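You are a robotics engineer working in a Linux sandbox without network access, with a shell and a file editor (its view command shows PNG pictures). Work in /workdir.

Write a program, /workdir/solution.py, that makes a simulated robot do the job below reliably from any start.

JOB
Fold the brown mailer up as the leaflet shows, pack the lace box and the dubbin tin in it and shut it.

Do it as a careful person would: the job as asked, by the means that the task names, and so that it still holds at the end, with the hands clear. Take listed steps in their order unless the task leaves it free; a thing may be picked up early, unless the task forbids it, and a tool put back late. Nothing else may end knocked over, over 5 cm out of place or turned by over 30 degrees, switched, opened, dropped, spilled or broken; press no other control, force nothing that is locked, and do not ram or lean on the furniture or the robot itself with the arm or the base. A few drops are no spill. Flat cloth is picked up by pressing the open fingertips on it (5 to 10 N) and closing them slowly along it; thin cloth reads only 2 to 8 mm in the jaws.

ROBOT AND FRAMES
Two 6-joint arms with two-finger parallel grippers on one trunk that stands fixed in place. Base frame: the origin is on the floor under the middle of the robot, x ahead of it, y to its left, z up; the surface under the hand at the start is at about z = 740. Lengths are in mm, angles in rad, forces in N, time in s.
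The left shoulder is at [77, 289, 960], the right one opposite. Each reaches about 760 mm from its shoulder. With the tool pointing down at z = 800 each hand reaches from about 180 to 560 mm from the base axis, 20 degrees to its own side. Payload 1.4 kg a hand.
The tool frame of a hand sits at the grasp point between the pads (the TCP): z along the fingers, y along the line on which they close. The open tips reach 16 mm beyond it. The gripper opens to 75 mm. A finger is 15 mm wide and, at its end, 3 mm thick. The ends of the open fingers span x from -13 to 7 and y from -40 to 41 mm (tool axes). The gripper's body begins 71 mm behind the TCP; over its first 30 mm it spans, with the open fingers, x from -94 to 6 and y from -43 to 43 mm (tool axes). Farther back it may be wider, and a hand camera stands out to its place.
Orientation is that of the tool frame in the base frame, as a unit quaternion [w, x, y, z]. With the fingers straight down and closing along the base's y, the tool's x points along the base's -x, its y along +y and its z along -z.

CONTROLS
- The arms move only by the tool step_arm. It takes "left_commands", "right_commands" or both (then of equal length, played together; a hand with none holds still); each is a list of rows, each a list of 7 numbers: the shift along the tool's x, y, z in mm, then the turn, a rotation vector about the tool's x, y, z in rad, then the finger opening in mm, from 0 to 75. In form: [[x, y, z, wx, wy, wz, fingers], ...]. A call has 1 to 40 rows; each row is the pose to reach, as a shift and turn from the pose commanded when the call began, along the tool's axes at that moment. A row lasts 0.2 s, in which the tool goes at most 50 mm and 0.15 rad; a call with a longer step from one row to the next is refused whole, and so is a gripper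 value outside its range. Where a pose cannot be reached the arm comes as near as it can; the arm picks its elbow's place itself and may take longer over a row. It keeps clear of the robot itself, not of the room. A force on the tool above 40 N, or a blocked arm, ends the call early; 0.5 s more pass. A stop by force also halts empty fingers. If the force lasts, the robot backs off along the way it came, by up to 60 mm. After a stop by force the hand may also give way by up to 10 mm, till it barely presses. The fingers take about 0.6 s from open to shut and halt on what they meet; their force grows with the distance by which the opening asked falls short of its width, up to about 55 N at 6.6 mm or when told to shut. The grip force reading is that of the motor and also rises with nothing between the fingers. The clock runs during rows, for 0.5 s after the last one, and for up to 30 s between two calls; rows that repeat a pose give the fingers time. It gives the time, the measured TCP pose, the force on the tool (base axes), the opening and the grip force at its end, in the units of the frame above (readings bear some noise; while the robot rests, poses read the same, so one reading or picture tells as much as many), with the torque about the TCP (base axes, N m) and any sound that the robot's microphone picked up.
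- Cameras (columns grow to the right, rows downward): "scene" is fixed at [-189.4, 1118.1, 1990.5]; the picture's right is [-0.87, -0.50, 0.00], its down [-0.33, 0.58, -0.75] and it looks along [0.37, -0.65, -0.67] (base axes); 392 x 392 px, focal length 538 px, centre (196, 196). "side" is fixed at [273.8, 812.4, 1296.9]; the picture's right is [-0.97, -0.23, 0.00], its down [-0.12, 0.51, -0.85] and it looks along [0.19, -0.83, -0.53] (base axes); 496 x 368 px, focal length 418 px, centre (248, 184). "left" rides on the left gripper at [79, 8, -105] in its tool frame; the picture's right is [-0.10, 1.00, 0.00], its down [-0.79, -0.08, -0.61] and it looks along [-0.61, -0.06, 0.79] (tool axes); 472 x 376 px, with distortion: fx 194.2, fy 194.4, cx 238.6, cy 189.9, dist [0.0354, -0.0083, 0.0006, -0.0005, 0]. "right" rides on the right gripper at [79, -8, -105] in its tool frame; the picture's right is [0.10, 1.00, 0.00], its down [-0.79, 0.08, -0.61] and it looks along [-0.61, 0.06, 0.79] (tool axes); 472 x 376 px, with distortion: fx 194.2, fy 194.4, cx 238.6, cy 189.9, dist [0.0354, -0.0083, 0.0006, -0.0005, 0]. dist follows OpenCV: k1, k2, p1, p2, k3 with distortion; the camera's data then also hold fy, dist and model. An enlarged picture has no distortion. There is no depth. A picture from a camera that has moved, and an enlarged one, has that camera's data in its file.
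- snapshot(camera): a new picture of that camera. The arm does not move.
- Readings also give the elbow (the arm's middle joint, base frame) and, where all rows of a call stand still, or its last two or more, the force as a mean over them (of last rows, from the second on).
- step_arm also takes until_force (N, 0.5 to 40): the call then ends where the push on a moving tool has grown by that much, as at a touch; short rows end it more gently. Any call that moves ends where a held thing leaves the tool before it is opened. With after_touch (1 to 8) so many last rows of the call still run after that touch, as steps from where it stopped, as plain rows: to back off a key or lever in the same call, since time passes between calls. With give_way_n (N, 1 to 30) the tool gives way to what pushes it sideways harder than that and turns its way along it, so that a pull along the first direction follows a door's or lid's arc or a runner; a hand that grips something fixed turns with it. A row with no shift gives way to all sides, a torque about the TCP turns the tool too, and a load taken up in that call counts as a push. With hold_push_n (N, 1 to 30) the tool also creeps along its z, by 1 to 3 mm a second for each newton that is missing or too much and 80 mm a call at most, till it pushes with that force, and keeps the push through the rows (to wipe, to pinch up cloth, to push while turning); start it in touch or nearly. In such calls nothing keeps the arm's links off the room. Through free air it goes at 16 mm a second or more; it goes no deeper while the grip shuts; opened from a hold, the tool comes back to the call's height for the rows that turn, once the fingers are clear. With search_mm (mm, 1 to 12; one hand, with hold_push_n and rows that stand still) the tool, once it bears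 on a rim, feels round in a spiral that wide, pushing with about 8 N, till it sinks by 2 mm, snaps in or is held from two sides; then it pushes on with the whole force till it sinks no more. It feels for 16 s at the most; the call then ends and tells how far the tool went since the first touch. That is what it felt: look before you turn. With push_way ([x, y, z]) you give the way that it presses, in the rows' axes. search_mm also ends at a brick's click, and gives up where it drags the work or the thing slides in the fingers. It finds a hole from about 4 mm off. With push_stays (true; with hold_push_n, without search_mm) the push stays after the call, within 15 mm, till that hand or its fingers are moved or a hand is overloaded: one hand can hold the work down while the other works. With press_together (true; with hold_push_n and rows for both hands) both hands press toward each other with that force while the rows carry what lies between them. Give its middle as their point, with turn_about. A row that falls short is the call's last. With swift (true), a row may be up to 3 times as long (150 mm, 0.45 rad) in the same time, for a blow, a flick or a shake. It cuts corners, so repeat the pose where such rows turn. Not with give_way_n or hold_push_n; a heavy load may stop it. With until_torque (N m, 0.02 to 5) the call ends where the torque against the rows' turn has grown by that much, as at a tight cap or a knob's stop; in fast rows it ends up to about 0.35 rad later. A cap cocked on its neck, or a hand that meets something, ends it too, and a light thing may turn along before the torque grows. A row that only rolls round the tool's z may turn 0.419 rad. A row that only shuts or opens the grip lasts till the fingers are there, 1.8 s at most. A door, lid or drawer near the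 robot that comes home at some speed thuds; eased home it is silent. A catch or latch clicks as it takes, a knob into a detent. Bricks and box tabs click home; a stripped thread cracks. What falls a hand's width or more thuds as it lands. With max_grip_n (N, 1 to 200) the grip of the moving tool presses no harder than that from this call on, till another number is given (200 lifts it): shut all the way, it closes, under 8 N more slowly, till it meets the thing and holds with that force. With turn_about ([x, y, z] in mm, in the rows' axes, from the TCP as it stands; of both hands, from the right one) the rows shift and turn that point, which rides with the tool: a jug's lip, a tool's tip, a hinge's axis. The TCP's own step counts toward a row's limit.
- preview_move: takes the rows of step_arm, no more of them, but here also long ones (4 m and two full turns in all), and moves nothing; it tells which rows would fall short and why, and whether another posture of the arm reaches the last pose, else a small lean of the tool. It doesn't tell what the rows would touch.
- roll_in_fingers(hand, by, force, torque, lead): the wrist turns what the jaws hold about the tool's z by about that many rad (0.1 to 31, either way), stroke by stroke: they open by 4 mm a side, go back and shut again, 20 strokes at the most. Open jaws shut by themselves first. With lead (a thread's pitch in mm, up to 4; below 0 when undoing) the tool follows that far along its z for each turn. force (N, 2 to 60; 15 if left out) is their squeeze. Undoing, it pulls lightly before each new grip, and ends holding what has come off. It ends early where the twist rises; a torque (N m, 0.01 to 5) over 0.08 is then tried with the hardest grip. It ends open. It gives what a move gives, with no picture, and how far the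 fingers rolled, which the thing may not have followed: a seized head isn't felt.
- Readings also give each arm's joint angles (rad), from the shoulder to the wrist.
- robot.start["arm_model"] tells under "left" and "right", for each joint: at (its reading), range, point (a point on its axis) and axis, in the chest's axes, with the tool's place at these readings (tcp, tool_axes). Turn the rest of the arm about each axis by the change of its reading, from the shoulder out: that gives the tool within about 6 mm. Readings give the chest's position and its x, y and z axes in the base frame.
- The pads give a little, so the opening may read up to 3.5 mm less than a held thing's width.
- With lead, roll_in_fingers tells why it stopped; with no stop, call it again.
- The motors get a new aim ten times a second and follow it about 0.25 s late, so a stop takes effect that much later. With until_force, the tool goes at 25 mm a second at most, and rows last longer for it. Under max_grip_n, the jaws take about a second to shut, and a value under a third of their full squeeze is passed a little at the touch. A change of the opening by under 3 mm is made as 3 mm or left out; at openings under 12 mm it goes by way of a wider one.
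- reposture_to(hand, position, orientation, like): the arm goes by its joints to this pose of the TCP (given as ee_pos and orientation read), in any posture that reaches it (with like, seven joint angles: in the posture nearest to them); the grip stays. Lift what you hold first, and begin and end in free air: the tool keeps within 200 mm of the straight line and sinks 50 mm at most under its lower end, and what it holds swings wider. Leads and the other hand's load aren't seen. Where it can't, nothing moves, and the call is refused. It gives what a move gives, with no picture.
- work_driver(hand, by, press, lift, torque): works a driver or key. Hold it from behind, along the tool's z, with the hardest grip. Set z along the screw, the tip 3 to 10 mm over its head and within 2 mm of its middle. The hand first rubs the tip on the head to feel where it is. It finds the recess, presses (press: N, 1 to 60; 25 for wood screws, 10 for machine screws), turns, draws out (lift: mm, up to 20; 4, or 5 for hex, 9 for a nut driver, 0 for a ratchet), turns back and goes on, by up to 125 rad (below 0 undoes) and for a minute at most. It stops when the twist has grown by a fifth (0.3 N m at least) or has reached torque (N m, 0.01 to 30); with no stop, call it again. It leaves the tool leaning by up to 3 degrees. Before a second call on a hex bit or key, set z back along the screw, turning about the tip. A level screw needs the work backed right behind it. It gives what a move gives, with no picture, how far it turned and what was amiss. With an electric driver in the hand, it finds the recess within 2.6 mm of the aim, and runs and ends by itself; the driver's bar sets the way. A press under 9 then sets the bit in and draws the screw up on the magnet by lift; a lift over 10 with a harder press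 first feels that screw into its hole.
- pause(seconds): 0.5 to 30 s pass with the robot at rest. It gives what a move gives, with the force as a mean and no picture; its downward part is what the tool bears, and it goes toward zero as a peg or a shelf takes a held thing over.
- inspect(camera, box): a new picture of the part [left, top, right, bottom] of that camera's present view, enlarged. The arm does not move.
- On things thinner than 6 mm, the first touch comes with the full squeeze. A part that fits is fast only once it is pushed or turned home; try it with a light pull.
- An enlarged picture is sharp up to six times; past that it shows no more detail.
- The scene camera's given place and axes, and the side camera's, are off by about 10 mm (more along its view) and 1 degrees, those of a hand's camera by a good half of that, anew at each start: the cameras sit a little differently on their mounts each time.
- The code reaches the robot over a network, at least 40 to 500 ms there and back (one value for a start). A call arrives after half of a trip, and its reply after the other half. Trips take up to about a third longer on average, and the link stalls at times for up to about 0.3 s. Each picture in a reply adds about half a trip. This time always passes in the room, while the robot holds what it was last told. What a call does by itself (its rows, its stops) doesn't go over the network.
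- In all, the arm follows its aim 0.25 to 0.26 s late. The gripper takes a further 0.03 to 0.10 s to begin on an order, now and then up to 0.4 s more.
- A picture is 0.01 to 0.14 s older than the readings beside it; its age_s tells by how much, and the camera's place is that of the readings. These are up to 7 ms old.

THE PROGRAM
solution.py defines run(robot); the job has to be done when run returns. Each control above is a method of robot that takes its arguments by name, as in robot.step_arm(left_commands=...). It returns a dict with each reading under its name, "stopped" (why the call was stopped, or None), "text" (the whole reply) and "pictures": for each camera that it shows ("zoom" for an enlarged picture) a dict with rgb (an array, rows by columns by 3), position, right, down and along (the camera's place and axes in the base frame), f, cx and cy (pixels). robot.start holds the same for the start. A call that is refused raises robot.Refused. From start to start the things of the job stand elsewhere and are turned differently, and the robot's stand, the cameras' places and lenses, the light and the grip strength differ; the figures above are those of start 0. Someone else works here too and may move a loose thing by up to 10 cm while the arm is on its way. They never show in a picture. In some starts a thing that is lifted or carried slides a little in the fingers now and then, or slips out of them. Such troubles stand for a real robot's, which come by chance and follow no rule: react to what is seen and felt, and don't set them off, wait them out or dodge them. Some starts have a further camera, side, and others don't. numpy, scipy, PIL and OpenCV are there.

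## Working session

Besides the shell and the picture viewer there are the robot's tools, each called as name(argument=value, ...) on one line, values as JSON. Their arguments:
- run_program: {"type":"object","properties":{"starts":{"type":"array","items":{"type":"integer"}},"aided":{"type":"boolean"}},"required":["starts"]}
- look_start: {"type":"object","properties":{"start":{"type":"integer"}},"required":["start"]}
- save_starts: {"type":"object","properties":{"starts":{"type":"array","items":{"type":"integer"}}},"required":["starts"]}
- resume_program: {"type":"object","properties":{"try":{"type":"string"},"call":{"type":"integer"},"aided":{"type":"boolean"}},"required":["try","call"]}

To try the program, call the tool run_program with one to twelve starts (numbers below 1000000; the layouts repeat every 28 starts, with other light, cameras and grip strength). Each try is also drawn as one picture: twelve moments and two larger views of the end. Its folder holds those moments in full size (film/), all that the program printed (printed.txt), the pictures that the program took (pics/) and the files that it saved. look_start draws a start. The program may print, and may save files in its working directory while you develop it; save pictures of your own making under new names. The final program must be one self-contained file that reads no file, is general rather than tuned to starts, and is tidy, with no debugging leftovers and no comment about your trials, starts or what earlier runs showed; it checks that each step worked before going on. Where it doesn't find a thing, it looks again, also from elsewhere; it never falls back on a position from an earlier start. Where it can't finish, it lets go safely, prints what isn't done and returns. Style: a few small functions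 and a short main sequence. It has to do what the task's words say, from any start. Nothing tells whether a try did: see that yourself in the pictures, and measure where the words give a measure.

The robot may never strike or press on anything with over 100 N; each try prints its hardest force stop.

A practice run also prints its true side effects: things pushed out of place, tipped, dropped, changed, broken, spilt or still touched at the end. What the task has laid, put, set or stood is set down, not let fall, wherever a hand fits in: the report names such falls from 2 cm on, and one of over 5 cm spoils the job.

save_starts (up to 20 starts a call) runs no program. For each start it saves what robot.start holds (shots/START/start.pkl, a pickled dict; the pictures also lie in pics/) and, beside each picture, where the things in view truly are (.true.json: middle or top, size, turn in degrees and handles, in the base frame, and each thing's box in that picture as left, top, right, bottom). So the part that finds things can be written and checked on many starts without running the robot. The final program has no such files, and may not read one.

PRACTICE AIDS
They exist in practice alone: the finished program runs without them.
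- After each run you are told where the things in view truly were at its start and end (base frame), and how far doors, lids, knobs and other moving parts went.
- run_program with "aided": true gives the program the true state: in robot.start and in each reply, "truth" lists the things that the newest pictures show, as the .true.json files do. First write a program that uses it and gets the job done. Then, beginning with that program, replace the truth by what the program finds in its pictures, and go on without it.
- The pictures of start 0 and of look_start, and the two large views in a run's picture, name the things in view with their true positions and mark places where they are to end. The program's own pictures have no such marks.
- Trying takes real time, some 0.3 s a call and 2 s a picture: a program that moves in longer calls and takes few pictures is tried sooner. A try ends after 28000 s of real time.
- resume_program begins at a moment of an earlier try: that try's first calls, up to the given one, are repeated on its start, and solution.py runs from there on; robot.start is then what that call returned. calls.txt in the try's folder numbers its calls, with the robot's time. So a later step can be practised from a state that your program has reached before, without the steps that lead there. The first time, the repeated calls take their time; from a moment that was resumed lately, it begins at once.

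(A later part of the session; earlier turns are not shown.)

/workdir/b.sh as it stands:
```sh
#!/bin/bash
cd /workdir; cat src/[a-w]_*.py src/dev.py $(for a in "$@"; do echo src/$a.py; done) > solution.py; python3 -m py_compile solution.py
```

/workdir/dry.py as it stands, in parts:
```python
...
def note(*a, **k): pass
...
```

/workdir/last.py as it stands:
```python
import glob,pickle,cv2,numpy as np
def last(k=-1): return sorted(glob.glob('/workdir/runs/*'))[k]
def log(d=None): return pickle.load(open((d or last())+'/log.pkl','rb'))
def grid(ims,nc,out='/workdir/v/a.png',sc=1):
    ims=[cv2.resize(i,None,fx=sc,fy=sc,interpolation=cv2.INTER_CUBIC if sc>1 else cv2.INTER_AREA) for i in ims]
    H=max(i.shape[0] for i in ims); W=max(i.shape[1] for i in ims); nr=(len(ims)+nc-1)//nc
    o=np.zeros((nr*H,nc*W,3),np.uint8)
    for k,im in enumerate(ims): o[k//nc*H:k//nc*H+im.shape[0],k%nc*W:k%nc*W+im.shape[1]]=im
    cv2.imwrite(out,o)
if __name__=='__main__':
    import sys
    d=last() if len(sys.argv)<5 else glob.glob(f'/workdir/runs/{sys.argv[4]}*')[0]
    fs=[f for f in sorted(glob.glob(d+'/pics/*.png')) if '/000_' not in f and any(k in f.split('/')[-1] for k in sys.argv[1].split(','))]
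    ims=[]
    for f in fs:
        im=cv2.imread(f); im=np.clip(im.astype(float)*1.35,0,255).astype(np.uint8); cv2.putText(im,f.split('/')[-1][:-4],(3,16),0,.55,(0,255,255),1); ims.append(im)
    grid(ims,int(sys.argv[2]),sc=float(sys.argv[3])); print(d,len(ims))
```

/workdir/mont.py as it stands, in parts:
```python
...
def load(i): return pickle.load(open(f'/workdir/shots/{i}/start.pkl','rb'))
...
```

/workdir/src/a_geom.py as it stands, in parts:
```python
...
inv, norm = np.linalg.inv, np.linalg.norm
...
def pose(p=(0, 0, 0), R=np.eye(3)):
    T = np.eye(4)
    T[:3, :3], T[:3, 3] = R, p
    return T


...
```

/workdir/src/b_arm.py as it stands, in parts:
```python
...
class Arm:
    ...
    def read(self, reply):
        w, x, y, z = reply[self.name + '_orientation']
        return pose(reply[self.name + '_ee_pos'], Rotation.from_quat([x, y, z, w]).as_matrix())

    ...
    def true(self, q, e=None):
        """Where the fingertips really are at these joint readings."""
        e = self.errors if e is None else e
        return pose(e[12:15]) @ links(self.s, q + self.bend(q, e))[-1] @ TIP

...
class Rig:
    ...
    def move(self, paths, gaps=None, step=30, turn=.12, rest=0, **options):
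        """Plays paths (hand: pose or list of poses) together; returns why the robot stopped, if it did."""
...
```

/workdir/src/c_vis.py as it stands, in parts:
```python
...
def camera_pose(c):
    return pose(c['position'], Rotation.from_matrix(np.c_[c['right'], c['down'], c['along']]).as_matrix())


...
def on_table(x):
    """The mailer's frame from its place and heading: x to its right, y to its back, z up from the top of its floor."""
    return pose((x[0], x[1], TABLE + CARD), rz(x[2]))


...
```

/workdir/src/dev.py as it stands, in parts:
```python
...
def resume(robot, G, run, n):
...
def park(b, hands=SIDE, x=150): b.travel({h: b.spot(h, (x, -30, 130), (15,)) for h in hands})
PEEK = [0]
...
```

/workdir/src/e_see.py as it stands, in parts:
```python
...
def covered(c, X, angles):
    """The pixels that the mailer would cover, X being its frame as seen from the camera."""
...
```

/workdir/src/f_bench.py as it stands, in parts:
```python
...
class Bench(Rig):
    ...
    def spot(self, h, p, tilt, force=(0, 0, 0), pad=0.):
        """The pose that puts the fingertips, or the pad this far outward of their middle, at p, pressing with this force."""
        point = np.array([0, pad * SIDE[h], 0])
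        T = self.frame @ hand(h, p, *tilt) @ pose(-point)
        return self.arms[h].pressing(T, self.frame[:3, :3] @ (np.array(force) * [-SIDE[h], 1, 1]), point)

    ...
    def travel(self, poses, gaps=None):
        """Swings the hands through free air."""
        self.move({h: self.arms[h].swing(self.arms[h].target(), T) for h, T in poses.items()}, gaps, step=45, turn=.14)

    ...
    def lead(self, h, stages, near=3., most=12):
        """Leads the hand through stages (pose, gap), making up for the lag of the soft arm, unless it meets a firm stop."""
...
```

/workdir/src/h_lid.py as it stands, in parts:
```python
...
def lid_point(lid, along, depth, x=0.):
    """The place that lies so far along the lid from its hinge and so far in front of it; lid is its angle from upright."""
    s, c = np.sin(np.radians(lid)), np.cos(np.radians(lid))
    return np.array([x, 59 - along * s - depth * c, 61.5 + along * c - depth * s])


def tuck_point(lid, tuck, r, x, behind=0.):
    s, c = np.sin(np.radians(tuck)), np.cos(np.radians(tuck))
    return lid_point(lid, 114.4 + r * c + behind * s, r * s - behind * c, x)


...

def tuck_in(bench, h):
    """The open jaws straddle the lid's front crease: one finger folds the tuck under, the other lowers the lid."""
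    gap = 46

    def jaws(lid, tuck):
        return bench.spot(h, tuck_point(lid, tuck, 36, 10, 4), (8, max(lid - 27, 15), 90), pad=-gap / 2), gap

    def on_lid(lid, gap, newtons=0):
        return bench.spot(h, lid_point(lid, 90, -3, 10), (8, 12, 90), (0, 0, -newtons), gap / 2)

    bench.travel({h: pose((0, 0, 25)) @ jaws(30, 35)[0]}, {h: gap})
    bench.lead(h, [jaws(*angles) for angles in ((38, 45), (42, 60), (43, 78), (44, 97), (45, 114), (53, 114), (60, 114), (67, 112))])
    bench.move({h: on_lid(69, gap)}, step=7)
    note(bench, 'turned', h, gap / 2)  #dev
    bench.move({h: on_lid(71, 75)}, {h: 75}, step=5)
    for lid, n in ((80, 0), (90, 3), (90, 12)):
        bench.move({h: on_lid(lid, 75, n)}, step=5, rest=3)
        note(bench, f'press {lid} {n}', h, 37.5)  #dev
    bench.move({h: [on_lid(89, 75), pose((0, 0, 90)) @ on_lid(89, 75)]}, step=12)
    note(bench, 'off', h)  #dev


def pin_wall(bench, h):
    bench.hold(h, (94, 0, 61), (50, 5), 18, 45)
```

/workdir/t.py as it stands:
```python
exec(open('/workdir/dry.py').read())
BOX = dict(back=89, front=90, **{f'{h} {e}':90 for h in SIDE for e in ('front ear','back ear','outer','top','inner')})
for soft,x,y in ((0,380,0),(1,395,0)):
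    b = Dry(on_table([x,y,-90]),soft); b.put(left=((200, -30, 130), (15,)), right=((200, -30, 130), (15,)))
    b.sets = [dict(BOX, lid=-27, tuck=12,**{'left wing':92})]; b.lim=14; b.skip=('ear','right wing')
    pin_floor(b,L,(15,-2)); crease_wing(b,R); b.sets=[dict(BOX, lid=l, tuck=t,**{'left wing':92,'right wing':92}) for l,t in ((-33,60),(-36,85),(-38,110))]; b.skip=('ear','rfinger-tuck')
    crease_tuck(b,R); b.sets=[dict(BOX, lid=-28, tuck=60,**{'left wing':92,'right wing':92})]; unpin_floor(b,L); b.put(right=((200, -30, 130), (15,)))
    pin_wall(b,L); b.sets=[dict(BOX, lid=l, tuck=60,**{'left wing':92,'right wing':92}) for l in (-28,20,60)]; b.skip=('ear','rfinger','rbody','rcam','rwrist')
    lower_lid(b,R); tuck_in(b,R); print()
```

View /workdir/v/a.png

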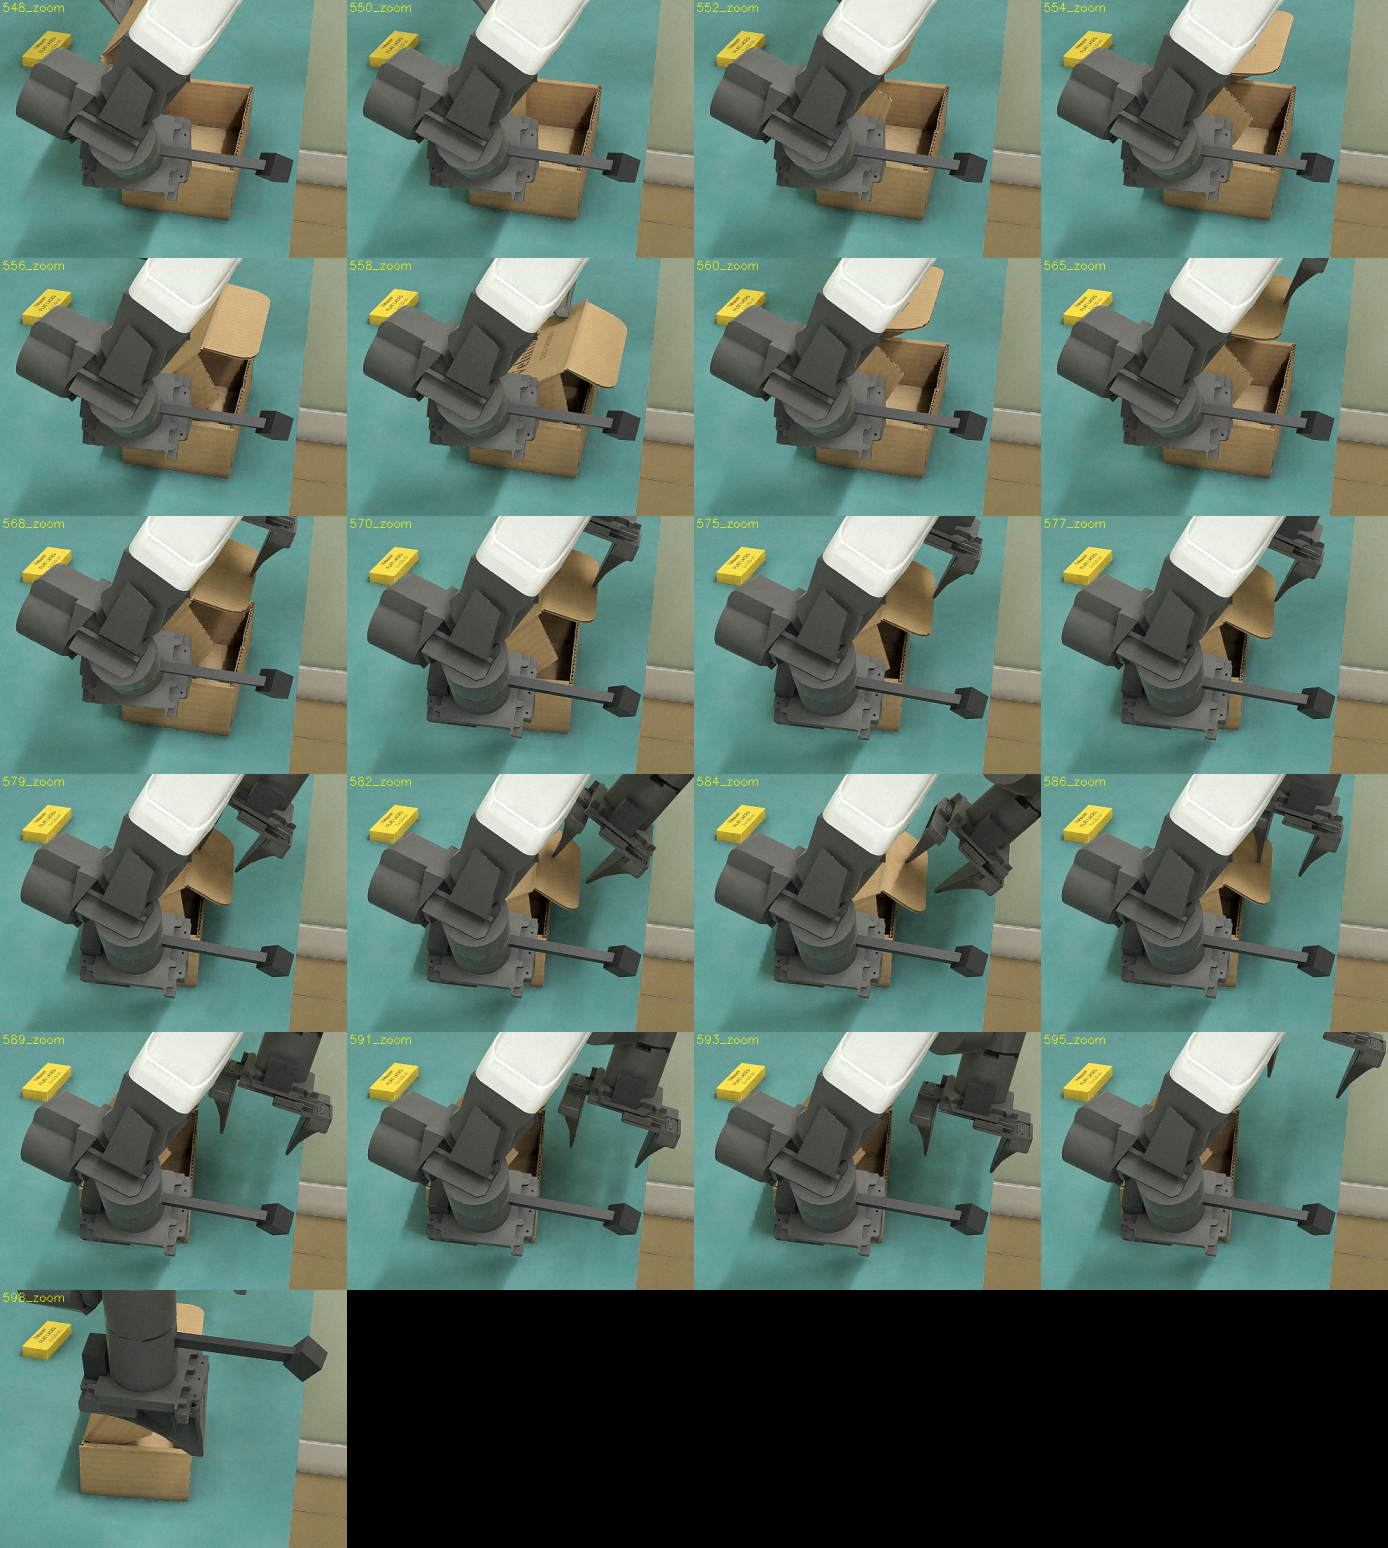

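```bash
cd /workdir; python3 - <<'E'
s=open('src/h_lid.py').read()
a=s.index('def tuck_in'); b=s.index('def pin_wall')
s=s[:a]+'''def tuck_in(bench, h, x=-35):
    """The open jaws straddle the lid's front crease: one finger folds the tuck under, the other lowers the lid."""
    def jaws(lid, tuck):
        gap = np.interp(tuck, (75, 113), (75, 43))
        return bench.spot(h, tuck_point(lid, tuck, 33, x, 2), (14, max(lid + tuck / 2 - 90, 5), 90), pad=-gap / 2), gap

    def on_lid(lid, gap, newtons=0):
        return bench.spot(h, lid_point(lid, 85, -3, x), (14, 15, 90), (0, 0, -newtons), gap / 2)

    bench.travel({h: pose((0, 0, 20)) @ jaws(25, 50)[0]}, {h: 75})
    bench.lead(h, [jaws(*angles) for angles in ((38, 60), (52, 66), (53, 82), (53, 98), (53, 113), (60, 113), (68, 113))])
    bench.move({h: on_lid(70, 43)}, step=7)
    note(bench, 'turned', h, 21.5)  #dev
    bench.move({h: on_lid(71, 70)}, {h: 70}, step=5)
    for lid, n in ((80, 0), (90, 3), (90, 12)):
        bench.move({h: on_lid(lid, 70, n)}, step=5, rest=3)
        note(bench, f'press {lid} {n}', h, 35)  #dev
    bench.move({h: [on_lid(89, 70), pose((0, 0, 90)) @ on_lid(89, 70)]}, step=12)
    note(bench, 'off', h)  #dev


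'''+s[b:].replace("(50, 5), 18, 45","(50, 5), 22, 45")
open('src/h_lid.py','w').write(s)
E
python3 t.py | tail -12
cat > src/x13.py <<'E'
def main(robot, G):
    b, M = resume(robot, G, '057', 500); PEEK[0] = 150
    tuck_in(b, R); b.move({L: [b.spot(L, p, (50, 5)) for p in ((95, -5, 63), (110, -5, 110))]}); park(b, x=200); note(b, 'end'); robot.pause(seconds=10); note(b, 'end')
E
./b.sh x13
```

```text
crease_wing:34 n2 m0.40 rfinger-lid=8@1s0 rfinger-tuck=9@1s0 rbody-tuck=13@0s0
crease_wing:35 n10 m0.36 rfinger-lid=5@0s0 rfinger-tuck=7@0s0
crease_tuck:48 n32 m0.39 rfinger-right wing=-1@15s0
crease_tuck:50 n8 m0.53 rfinger-right wing=1@0s2
crease_tuck:51 n4 m0.67 rfinger-right wing=8@0s2
crease_tuck:52 n7 m0.53 rfinger-right wing=13@0s2
unpin_floor:96 n16 m0.69 lbody-left wing=5@1s0 lfinger-lid=8@0s0 lbody-lid=12@0s0
pin_wall:90 n3 m0.71 lfinger-left top=12@2s0 lfinger-left outer=12@2s0
tuck_in:83 n6 m1.02 Lbody-Rfinger=12@2s0
tuck_in:85 n9 m0.78 Lbody-Rfinger=7@0s0
```

```bash
cd /workdir; python3 - <<'E'
s=open('src/h_lid.py').read()
s=s.replace("lid_point(lid, 85, -3, x), (14, 15, 90)","lid_point(lid, 85, -3, x + lid - 70), (14, 15, 90)")
open('src/h_lid.py','w').write(s)
E
python3 t.py | tail -3; ./b.sh x13
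```

```text
pin_wall:90 n3 m0.71 lfinger-left top=12@2s0 lfinger-left outer=12@2s0
```

resume_program(try="057_start0", call=500, aided=true)

```text
start 0: the program ran to its end; ended at 759 s after 36 calls; force stops 0; side effects: none; picture: runs/058_start0/film.png
truly, at the start (base frame, mm): brown mailer middle [411.0, -49.0, 741.0], turned -98.0 degrees; lace box middle [647.0, -268.0, 748.0], turned -96.0 degrees; brown mailer inside top [415.0, -50.0, 743.0], turned -98.0 degrees; dubbin tin middle [428.0, 370.0, 749.0], turned 167.0 degrees; brown mailer left front ear middle [340.0, 84.0, 741.0], turned to -0.0 degrees (shut 90.0, open 0.0); brown mailer left wall top middle [435.0, 114.0, 741.0], turned to 0.0 degrees (shut 90.0, open 0.0); brown mailer left outer wall middle [430.0, 80.0, 741.0], turned to -0.0 degrees (shut 90.0, open 0.0); brown mailer left inner wall middle [440.0, 148.0, 741.0], turned to 0.0 degrees (shut 90.0, open 0.0); brown mailer front wall middle [322.0, -36.0, 741.0], turned to 0.0 degrees (shut 90.0, open 0.0); brown mailer left back ear middle [517.0, 58.0, 741.0], turned to 0.0 degrees (shut 90.0, open 0.0); brown mailer back wall middle [501.0, -62.0, 741.0], turned to -0.0 degrees (shut 90.0, open 0.0); brown mailer right front ear middle [305.0, -156.0, 741.0], turned to -0.0 degrees (shut 90.0, open 0.0); brown mailer right inner wall middle [382.0, -246.0, 741.0], turned to 0.0 degrees (shut 90.0, open 0.0); brown mailer left lid wing middle [605.0, 34.0, 741.0], turned to 0.0 degrees (shut 90.0, open 0.0); brown mailer right outer wall middle [392.0, -178.0, 741.0], turned to -0.0 degrees (shut 90.0, open 0.0); brown mailer right wall top middle [387.0, -212.0, 741.0], turned to 0.0 degrees (shut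 90.0, open 0.0)
truly, at the end (base frame, mm): brown mailer middle [386.0, -18.0, 741.0], turned -91.0 degrees; lace box middle [647.0, -268.0, 748.0], turned -96.0 degrees; brown mailer inside top [390.0, -18.0, 743.0], turned -91.0 degrees; dubbin tin middle [428.0, 370.0, 749.0], turned 167.0 degrees; brown mailer right wall top middle [384.0, -113.0, 804.0], turned to 94.5 degrees (shut 90.0, open 0.0); brown mailer left wall top middle [387.0, 77.0, 804.0], turned to 94.1 degrees (shut 90.0, open 0.0); brown mailer right outer wall middle [384.0, -117.0, 773.0], turned to 89.6 degrees (shut 90.0, open 0.0); brown mailer left outer wall middle [387.0, 80.0, 773.0], turned to 89.6 degrees (shut 90.0, open 0.0); brown mailer right lid wing middle [385.0, -104.0, 779.0], turned to 92.2 degrees (shut 90.0, open 0.0); brown mailer right inner wall middle [384.0, -110.0, 773.0], turned to 84.8 degrees (shut 90.0, open 0.0); brown mailer left inner wall middle [387.0, 73.0, 773.0], turned to 85.3 degrees (shut 90.0, open 0.0); brown mailer left lid wing middle [387.0, 67.0, 779.0], turned to 92.9 degrees (shut 90.0, open 0.0); brown mailer lid middle [386.0, -18.0, 802.0], turned to 91.1 degrees (shut 90.0, open 0.0); brown mailer front wall middle [326.0, -17.0, 773.0], turned to 89.2 degrees (shut 90.0, open 0.0); brown mailer tuck flap middle [329.0, -17.0, 772.0], turned to 88.5 degrees (shut 90.0, open 0.0); brown mailer back wall middle [444.0, -19.0, 773.0], turned to 91.2 degrees (shut 90.0, open 0.0)
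truly, parts that move: brown mailer left front ear turns from 90 (shut) to 0 (open) degrees: -0 at the start, -0 to 89.7 on the way, 89.5 at the end; brown mailer left wall top turns from 90 (shut) to 0 (open) degrees: 0 at the start, 0 to 94.7 on the way, 94.1 at the end; brown mailer left outer wall turns from 90 (shut) to 0 (open) degrees: -0 at the start, -0 to 90.2 on the way, 89.6 at the end; brown mailer left inner wall turns from 90 (shut) to 0 (open) degrees: 0 at the start, 0 to 85.3 on the way, 85.3 at the end; brown mailer front wall turns from 90 (shut) to 0 (open) degrees: 0 at the start, 0 to 90.5 on the way, 89.2 at the end; brown mailer left back ear turns from 90 (shut) to 0 (open) degrees: 0 at the start, 0 to 0 on the way, 0 at the end; brown mailer back wall turns from 90 (shut) to 0 (open) degrees: -0 at the start, -0 to 91.2 on the way, 91.2 at the end; brown mailer right front ear turns from 90 (shut) to 0 (open) degrees: -0 at the start, -0 to -0 on the way, -0 at the end
lead lag[ 2.6  5.8 -4. ] #505 [-33.4  -8.5 152.7] F [-2.   2.2 -0.1] g75 M[385.0, -18.0, 741.0],-91.0,t0 bw=91 fw=90 l=34 lfe=90 liw=85 llw=93 low=90 lwt=94 riw=85 rlw=92 rwt=94 tf=70
lead lag[ 2.6  5.8 -4. ] #507 [-35.9 -23.  121.4] F [ 1.4 -1.1 -1. ] g75 M[385.0, -18.0, 741.0],-91.0,t0 bw=91 fw=90 l=48 lfe=90 liw=85 llw=93 low=90 lwt=94 riw=85 rlw=92 rwt=94 tf=75
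lead lag[ 2.6  5.8 -4. ] #509 [-34.4 -24.6 113.5] F [-1.2  0.9 -0.9] g69 M[385.0, -18.0, 741.0],-91.0,t0 bw=91 fw=90 l=49 lfe=90 liw=85 llw=93 low=90 lwt=94 riw=85 rlw=92 rwt=94 tf=82
lead lag[ 7.2  5.1 -2.7] #513 [-33.  -25.  107.6] F [-0.9  2.7 -1.2] g54 M[385.0, -18.0, 741.0],-91.0,t0 bw=91 fw=90 l=53 lfe=90 liw=85 llw=93 low=90 lwt=94 riw=85 rlw=92 rwt=94 tf=92
lead lag[ 9.2  4.  -2.2] #516 [-33.2 -24.1 104.5] F [-0.1  3.3 -2.4] g44 M[385.0, -18.0, 741.0],-91.0,t0 bw=90 fw=90 l=57 lfe=90 liw=85 llw=93 low=90 lwt=94 riw=85 rlw=92 rwt=94 tf=102
lead lag[ 9.2  4.  -2.2] #518 [-33.2 -25.8  95.4] F [-1.1  2.2 -1.7] g42 M[386.0, -18.0, 741.0],-91.0,t0 bw=90 fw=90 l=62 lfe=90 liw=85 llw=93 low=90 lwt=94 riw=85 rlw=92 rwt=94 tf=107
lead lag[ 9.2  4.  -2.2] #520 [-33.2 -28.8  83.3] F [-0.8  2.7 -2.1] g43 M[386.0, -18.0, 741.0],-91.0,t0 bw=90 fw=90 l=70 lfe=90 liw=85 llw=93 low=90 lwt=94 riw=85 rlw=92 rwt=94 tf=108
turned #522 [-33.5 -16.5 100.3] F [-1.6 -0.2 -1.6] g42 M[386.0, -18.0, 741.0],-91.0,t0 bw=91 fw=90 l=66 lfe=90 liw=85 llw=93 low=90 lwt=94 riw=85 rlw=92 rwt=94 tf=104
press 80 0 #525 [-31.2 -16.   90. ] F [ 1.9 -1.4 -0.9] g71 M[386.0, -18.0, 741.0],-91.0,t0 bw=91 fw=89 l=73 lfe=90 liw=85 llw=93 low=90 lwt=94 riw=85 rlw=92 rwt=94 tf=102
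press 90 3 #527 [-17.6 -23.8  70.4] F [ 1.  -0.4 -2. ] g70 M[386.0, -18.0, 741.0],-91.0,t0 bw=91 fw=89 l=86 lfe=90 liw=85 llw=93 low=90 lwt=94 riw=85 rlw=92 rwt=94 tf=93
press 90 12 #529 [-13.9 -29.7  62.9] F [ 2.5 -0.2 -5.8] g71 M[386.0, -18.0, 741.0],-91.0,t0 bw=91 fw=89 l=91 lfe=90 liw=85 llw=93 low=90 lwt=94 riw=85 rlw=92 rwt=94 tf=88
off #531 [-15.3 -61.3 149.1] F [-0.2  0.5  0.9] g70 M[386.0, -18.0, 741.0],-91.0,t0 bw=91 fw=89 l=91 lfe=90 liw=85 llw=93 low=90 lwt=94 riw=85 rlw=92 rwt=94 tf=88
end #534 M[386.0, -18.0, 741.0],-91.0,t0 fw=89 l=91 lfe=90 liw=85 llw=93 low=90 lwt=94 riw=85 rlw=92 row=90 rwt=94 tf=88
end #536 M[386.0, -18.0, 741.0],-91.0,t0 fw=89 l=91 lfe=90 liw=85 llw=93 low=90 lwt=94 riw=85 rlw=92 row=90 rwt=94 tf=88
```

```bash
cd /workdir; grep -c heard runs/058_start0/printed.txt; grep -n "def tuck_in" -A3 src/h_lid.py | head -5; ls runs | tail -2
```

```text
0
68:def tuck_in(bench, h, x=-35):
69-    """The open jaws straddle the lid's front crease: one finger folds the tuck under, the other lowers the lid."""
70-    def jaws(lid, tuck):
71-        gap = np.interp(tuck, (75, 113), (75, 43))
057_start0
058_start0
```

View /workdir/runs/058_start0/film.png

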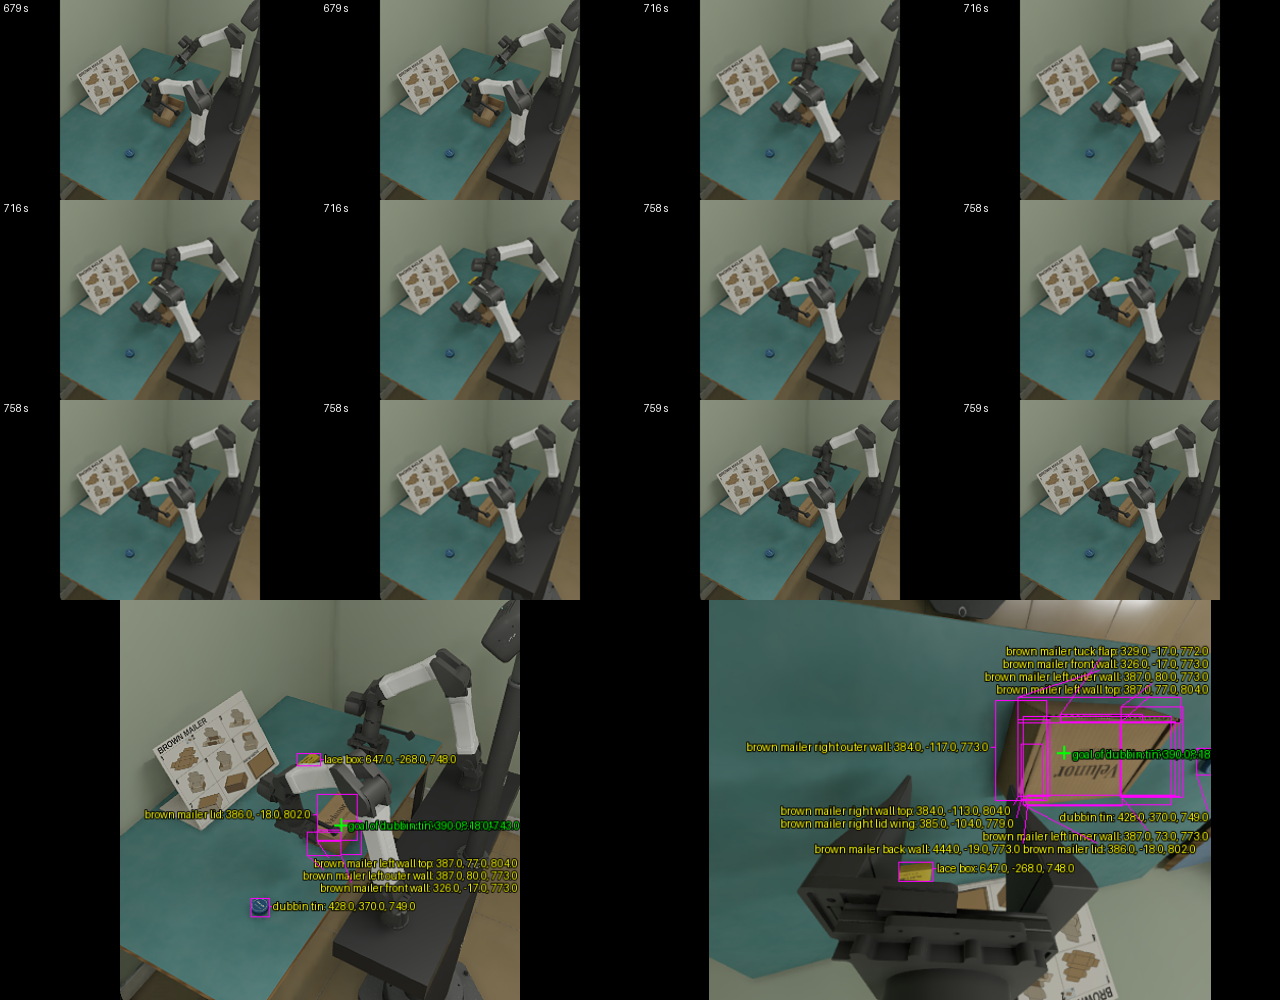

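```bash
cd /workdir; ls shots/0 shots/0/pics; python3 - <<'E'
import json,glob,pickle,numpy as np
for s in range(28):
    T={}
    for f in glob.glob(f'shots/{s}/pics/*.true.json'):
        d=json.load(open(f)); d=d if isinstance(d,list) else d.get('things',d.get('truth',[]))
        for t in d: T[t['name']]=t
    st=pickle.load(open(f'shots/{s}/start.pkl','rb'))
    g=lambda n:(np.round(T[n]['centre'][:2]).astype(int).tolist(),int(T[n]['yaw'])) if n in T else None
    print(s,g('brown mailer'),'lace',g('lace box'),'tin',g('dubbin tin'),'side' in st['pictures'],np.round(st['pictures']['scene']['position']).astype(int).tolist(),np.round(st['left_ee_pos']).astype(int).tolist(),np.round(st['right_ee_pos']).astype(int).tolist(),[n for n in T if 'mailer' not in n and n not in('lace box','dubbin tin')])
print(T['lace box'],T['dubbin tin'])
E
```

```text
shots/0:
pics
start.pkl

shots/0/pics:
000_left.json
000_left.png
000_left.true.json
000_right.json
000_right.png
000_right.true.json
000_scene.json
000_scene.png
000_scene.true.json
000_side.json
000_side.png
000_side.true.json
0 ([411, -49], -98) lace ([647, -268], -96) tin ([428, 370], 167) True [-189, 1118, 1990] [314, 116, 952] [324, -533, 952] []
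1 ([370, 117], -55) lace ([363, -327], -73) tin ([442, 393], 23) True [-119, 955, 1567] [342, 280, 953] [270, -46, 953] []
2 ([452, 69], -95) lace ([356, -232], -14) tin ([345, 272], -42) True [133, -676, 1323] [332, 216, 953] [325, -74, 953] []
3 ([394, 240], -163) lace ([410, -202], -34) tin ([405, 451], 77) True [-170, -284, 1576] [204, 622, 953] [311, -360, 950] []
4 ([352, 96], -56) lace ([472, -184], -105) tin ([340, 409], -47) True [87, -459, 1652] [318, 233, 977] [297, -404, 1001] []
5 ([285, 86], -89) lace ([510, -162], -46) tin ([516, 395], 150) True [756, 512, 1654] [262, 586, 952] [272, -25, 976] []
6 ([428, 200], -63) lace ([443, -226], -121) tin ([463, 590], 93) True [274, 674, 1716] [214, 618, 952] [309, -368, 951] []
7 ([374, -22], -121) lace ([360, -422], -114) tin ([326, 346], 160) True [69, -779, 1405] [311, 122, 953] [300, -146, 1012] []
8 ([375, 101], 8) lace ([238, -240], -26) tin ([268, 479], -75) True [40, 888, 1371] [299, 258, 953] [270, -40, 953] []
9 ([474, 91], -168) lace ([351, -239], 70) tin ([528, 380], 169) True [58, -912, 1564] [284, 570, 953] [265, -71, 979] []
10 ([352, -7], -10) lace ([373, -262], 90) tin ([449, 437], -158) True [210, 830, 1325] [290, 165, 1013] [316, -107, 954] []
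11 ([480, 35], -123) lace ([475, -301], -83) tin ([478, 407], 147) True [-181, 974, 2099] [296, 155, 972] [321, -94, 952] []
12 ([475, 191], -5) lace ([338, -212], 77) tin ([279, 384], -114) True [329, 835, 1428] [347, 271, 953] [274, -16, 953] []
13 ([391, 108], -96) lace ([450, -204], 176) tin ([441, 453], -129) True [386, 823, 1469] [211, 512, 991] [270, -49, 952] []
14 ([357, 102], -74) lace ([367, -225], -137) tin ([390, 407], -96) True [-115, 1043, 2123] [358, 235, 952] [270, -49, 952] []
15 ([521, 51], 5) lace ([547, -247], -143) tin ([493, 399], -5) True [291, -497, 1675] [297, 153, 988] [280, -439, 973] []
16 ([275, -59], -64) lace ([196, -397], 70) tin ([419, 413], -59) True [699, 555, 1558] [277, 440, 951] [352, -178, 952] []
17 ([472, -21], -54) lace ([424, -321], -128) tin ([582, 330], 136) True [632, 734, 1464] [263, 457, 974] [355, -171, 953] []
18 ([281, 70], -92) lace ([435, -204], 51) tin ([317, 392], -66) True [215, 619, 1567] [315, 241, 1024] [270, -48, 952] []
19 ([376, 106], -72) lace ([405, -188], 175) tin ([395, 449], -101) True [714, 834, 1465] [252, 595, 953] [272, -36, 952] []
20 ([396, 31], -67) lace ([379, -369], 46) tin ([540, 377], -180) True [335, -826, 1357] [362, 160, 952] [307, -132, 999] []
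21 ([450, 192], -120) lace ([620, -231], 42) tin ([350, 535], -81) True [286, 956, 1380] [292, 267, 953] [273, 10, 953] []
22 ([415, 87], 64) lace ([291, -228], -125) tin ([401, 434], 137) True [238, 760, 1498] [278, 186, 1019] [268, -59, 1006] []
23 ([452, 126], -122) lace ([492, -250], 163) tin ([461, 512], -73) True [306, 637, 1715] [259, 595, 953] [296, -403, 950] []
24 ([463, 93], -37) lace ([663, -252], -107) tin ([417, 391], 25) True [295, -654, 1554] [318, 234, 991] [287, -428, 953] []
25 ([339, 119], -92) lace ([377, -214], 41) tin ([567, 534], 24) True [176, 820, 1480] [316, 238, 986] [273, 0, 952] []
26 ([381, 172], -103) lace ([343, -178], -90) tin ([571, 560], 59) True [-140, 1997, 1943] [179, 532, 1021] [272, -18, 975] []
27 ([283, 152], -101) lace ([264, -181], -121) tin ([347, 457], 129) True [-47, 824, 1338] [277, 281, 1027] [273, 18, 952] []
{'name': 'lace box', 'centre': [264.0, -181.0, 748.0], 'size': [95.0, 40.0, 17.0], 'yaw': -121.0, 'tilt': 0, 'foot_top_z': [740.0, 757.0], 'box': [-4, 117, 25, 147]} {'name': 'dubbin tin', 'centre': [347.0, 457.0, 749.0], 'size': [52.0, 52.0, 18.0], 'yaw': 129.0, 'tilt': 0, 'foot_top_z': [740.0, 758.0], 'box': [314, 111, 345, 140]}
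```

```bash
cd /workdir; python3 - <<'E'
import cv2,numpy as np
from last import grid
ims=[]
for s in range(28):
    im=cv2.imread(f'shots/{s}/pics/000_scene.png'); im=cv2.resize(im,None,fx=260/im.shape[1],fy=260/im.shape[1],interpolation=cv2.INTER_AREA); im=np.clip(im*1.3,0,255).astype(np.uint8); cv2.putText(im,str(s),(3,16),0,.6,(0,255,255),2); ims.append(im)
grid(ims,7)
print({cv2.imread(f'shots/{s}/pics/000_scene.png').shape for s in range(28)})
E
```

```text
{(392, 392, 3)}
```

View /workdir/v/a.png

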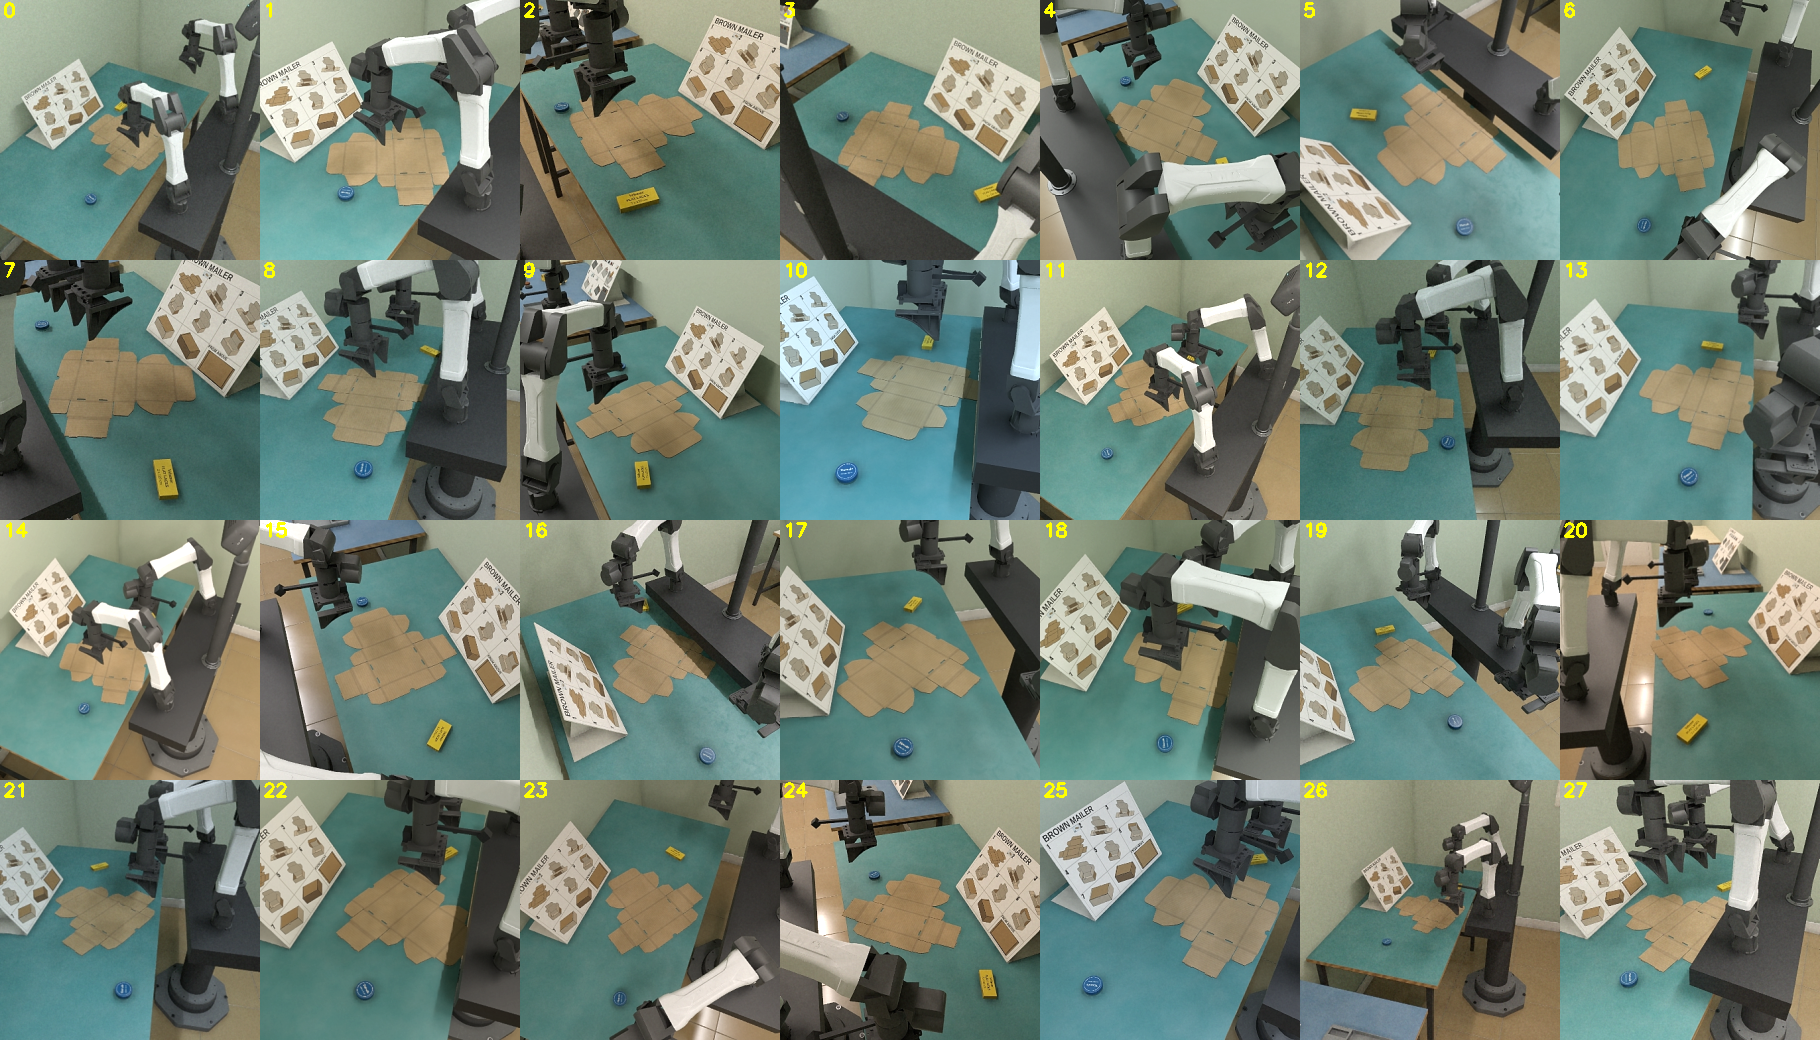

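```bash
cd /workdir; python3 - <<'E'
import cv2,numpy as np
from last import grid
ims=[]
for s in range(28):
  for c in ('left','right'):
    im=cv2.imread(f'shots/{s}/pics/000_{c}.png'); im=cv2.resize(im,None,fx=.48,fy=.48,interpolation=cv2.INTER_AREA); cv2.putText(im,str(s)+c[0],(3,16),0,.6,(0,255,255),2); ims.append(im)
grid(ims,8)
E
cat > t3.py <<'E'
exec(open('/workdir/kit.py').read())
import json
def truth(s):
    T={}
    for f in glob.glob(f'shots/{s}/pics/*.true.json'):
        d=json.load(open(f)); d=d if isinstance(d,list) else d.get('things',d.get('truth',[]))
        for t in d: T[t['name']]=t
    return T
def start(s): return pickle.load(open(f'shots/{s}/start.pkl','rb'))
if __name__=='__main__':
  for s in range(28):
    st=start(s); T=truth(s); M=on_table([*T['brown mailer']['centre'][:2],T['brown mailer']['yaw']]); o=[]
    for cam in ('scene','side','left','right'):
        c=st['pictures'][cam]; rgb=c['rgb'].astype(float)
        cov=covered(c,inv(camera_pose(c))@M,{}); cov=cv2.erode(cov,np.ones((9,9)))>0
        lr=np.log(rgb[...,0]+2)-np.log(rgb[...,1]+2); lb=np.log(rgb[...,2]+2)-np.log(rgb[...,1]+2)
        tab=(lr<-.3)&(rgb[...,1]>60); t=np.median(lr[tab]),np.median(lb[tab])
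        k=cov&(lb<t[1]-.2)&(rgb[...,1]>60)
        o.append(f'{t[0]:.2f},{t[1]:.2f} g{np.median(rgb[...,1][tab]):.0f}'+(f' +{np.median(lr[k])-t[0]:.2f},{np.median(lb[k])-t[1]:.2f}' if k.sum()>300 else ''))
    print(s,' | '.join(o))
E
python3 t3.py; cp t3.py shots.py
```

```text
0 -0.47,-0.03 g107 +0.59,-0.26 | -0.45,-0.05 g106 +0.59,-0.26 | -0.42,-0.05 g93 +0.57,-0.27 | -0.42,-0.07 g94 +0.57,-0.24
1 -0.43,-0.03 g125 +0.57,-0.26 | -0.37,-0.07 g84 +0.56,-0.24 | -0.40,0.00 g117 +0.55,-0.26 | -0.43,-0.03 g108 +0.56,-0.23
2 -0.37,-0.10 g90 +0.55,-0.24 | -0.41,-0.04 g117 +0.55,-0.24 | -0.39,-0.07 g100 +0.54,-0.25 | -0.41,-0.09 g104 +0.55,-0.24
3 -0.42,-0.07 g101 +0.57,-0.27 | -0.42,-0.07 g90 +0.59,-0.27 | -0.44,-0.04 g101 +0.58,-0.28 | -0.38,-0.07 g104 +0.56,-0.25
4 -0.45,-0.05 g96 +0.57,-0.26 | -0.48,-0.04 g94 +0.60,-0.27 | -0.42,-0.05 g105 +0.57,-0.26 | -0.45,-0.06 g88 +0.57,-0.24
5 -0.41,-0.02 g101 +0.55,-0.24 | -0.37,-0.02 g93 +0.53,-0.23 | -0.43,0.00 g117 +0.54,-0.25 | -0.45,-0.02 g121 +0.55,-0.22
6 -0.47,-0.05 g96 +0.59,-0.27 | -0.42,-0.08 g138 +0.56,-0.25 | -0.45,-0.04 g105 +0.58,-0.27 | -0.47,-0.06 g88 +0.58,-0.24
7 -0.42,-0.04 g81 +0.57,-0.27 | -0.44,-0.01 g104 +0.57,-0.26 | -0.44,0.00 g107 +0.55,-0.27 | -0.39,-0.03 g98 +0.58,-0.25
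8 -0.50,0.00 g107 +0.59,-0.26 | -0.45,-0.02 g81 +0.56,-0.23 | -0.48,-0.02 g99 +0.58,-0.25 | -0.47,-0.02 g110 +0.57,-0.23
9 -0.43,-0.05 g93 +0.58,-0.27 | -0.45,-0.04 g104 +0.58,-0.27 | -0.42,-0.05 g89 +0.59,-0.28 | -0.45,-0.04 g87 +0.58,-0.27
10 -0.60,0.09 g117 +0.59,-0.26 | -0.35,0.02 g90 +0.49,-0.26 | -0.50,0.05 g112 +0.56,-0.26 | -0.45,-0.02 g85 +0.59,-0.25
11 -0.42,-0.06 g112 +0.58,-0.27 | -0.45,-0.06 g97 +0.59,-0.28 | -0.40,-0.06 g108 +0.56,-0.26 | -0.41,-0.08 g84 +0.58,-0.26
12 -0.52,-0.04 g86 +0.59,-0.29 | -0.40,-0.11 g83 +0.55,-0.26 | -0.39,-0.09 g93 +0.57,-0.28 | -0.51,-0.04 g106 +0.57,-0.25
13 -0.46,-0.01 g110 +0.57,-0.26 | -0.43,-0.02 g120 +0.56,-0.24 | -0.39,-0.05 g112 +0.55,-0.25 | -0.41,-0.05 g108 +0.56,-0.23
14 -0.39,-0.06 g116 +0.57,-0.26 | -0.40,-0.08 g103 +0.54,-0.24 | -0.41,-0.03 g96 +0.56,-0.27 | -0.36,-0.10 g95 +0.57,-0.24
15 -0.39,-0.03 g99 +0.55,-0.27 | -0.39,-0.08 g99 +0.57,-0.26 | -0.43,-0.01 g92 +0.57,-0.26 | -0.41,-0.05 g107 +0.57,-0.23
16 -0.37,-0.03 g102 +0.53,-0.24 | -0.46,-0.02 g120 +0.56,-0.24 | -0.42,-0.04 g126 +0.54,-0.24 | -0.45,-0.06 g111 +0.57,-0.23
17 -0.43,-0.04 g99 +0.57,-0.27 | -0.46,-0.06 g87 +0.58,-0.24 | -0.45,-0.02 g94 +0.59,-0.26 | -0.44,-0.06 g89 +0.58,-0.26
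18 -0.46,-0.07 g105 +0.58,-0.27 | -0.33,-0.12 g84 +0.52,-0.25 | -0.44,-0.09 g102 +0.57,-0.28 | -0.41,-0.12 g96 +0.57,-0.24
19 -0.42,-0.01 g108 +0.53,-0.25 | -0.43,-0.02 g92 +0.54,-0.25 | -0.46,0.05 g122 +0.56,-0.25 | -0.44,-0.01 g114 +0.57,-0.24
20 -0.34,-0.12 g87 +0.56,-0.24 | -0.42,-0.05 g111 +0.56,-0.25 | -0.43,-0.02 g114 +0.56,-0.26 | -0.45,-0.04 g112 +0.56,-0.23
21 -0.51,0.03 g102 +0.59,-0.28 | -0.48,-0.02 g76 +0.56,-0.26 | -0.43,-0.02 g90 +0.58,-0.28 | -0.43,-0.06 g90 +0.58,-0.25
22 -0.42,-0.07 g91 +0.59,-0.28 | -0.34,-0.10 g89 +0.51,-0.27 | -0.41,-0.06 g99 +0.57,-0.27 | -0.37,-0.10 g95 +0.57,-0.25
23 -0.39,-0.06 g88 +0.58,-0.26 | -0.42,-0.02 g109 +0.57,-0.25 | -0.40,-0.06 g101 +0.57,-0.26 | -0.39,-0.05 g101 +0.56,-0.24
24 -0.36,-0.09 g87 +0.57,-0.27 | -0.41,-0.06 g105 +0.57,-0.27 | -0.42,-0.06 g93 +0.58,-0.28 | -0.43,-0.05 g103 +0.57,-0.24
25 -0.49,0.05 g103 +0.59,-0.25 | -0.45,0.01 g90 +0.57,-0.24 | -0.48,0.04 g93 +0.58,-0.25 | -0.44,0.01 g102 +0.57,-0.23
26 -0.41,-0.07 g93 +0.60,-0.27 | -0.41,-0.04 g105 +0.57,-0.27 | -0.46,-0.03 g101 +0.58,-0.28 | -0.41,-0.06 g93 +0.57,-0.26
27 -0.39,-0.04 g119 +0.54,-0.24 | -0.34,-0.07 g102 +0.52,-0.22 | -0.38,-0.06 g122 +0.52,-0.24 | -0.45,-0.03 g113 +0.54,-0.22
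```

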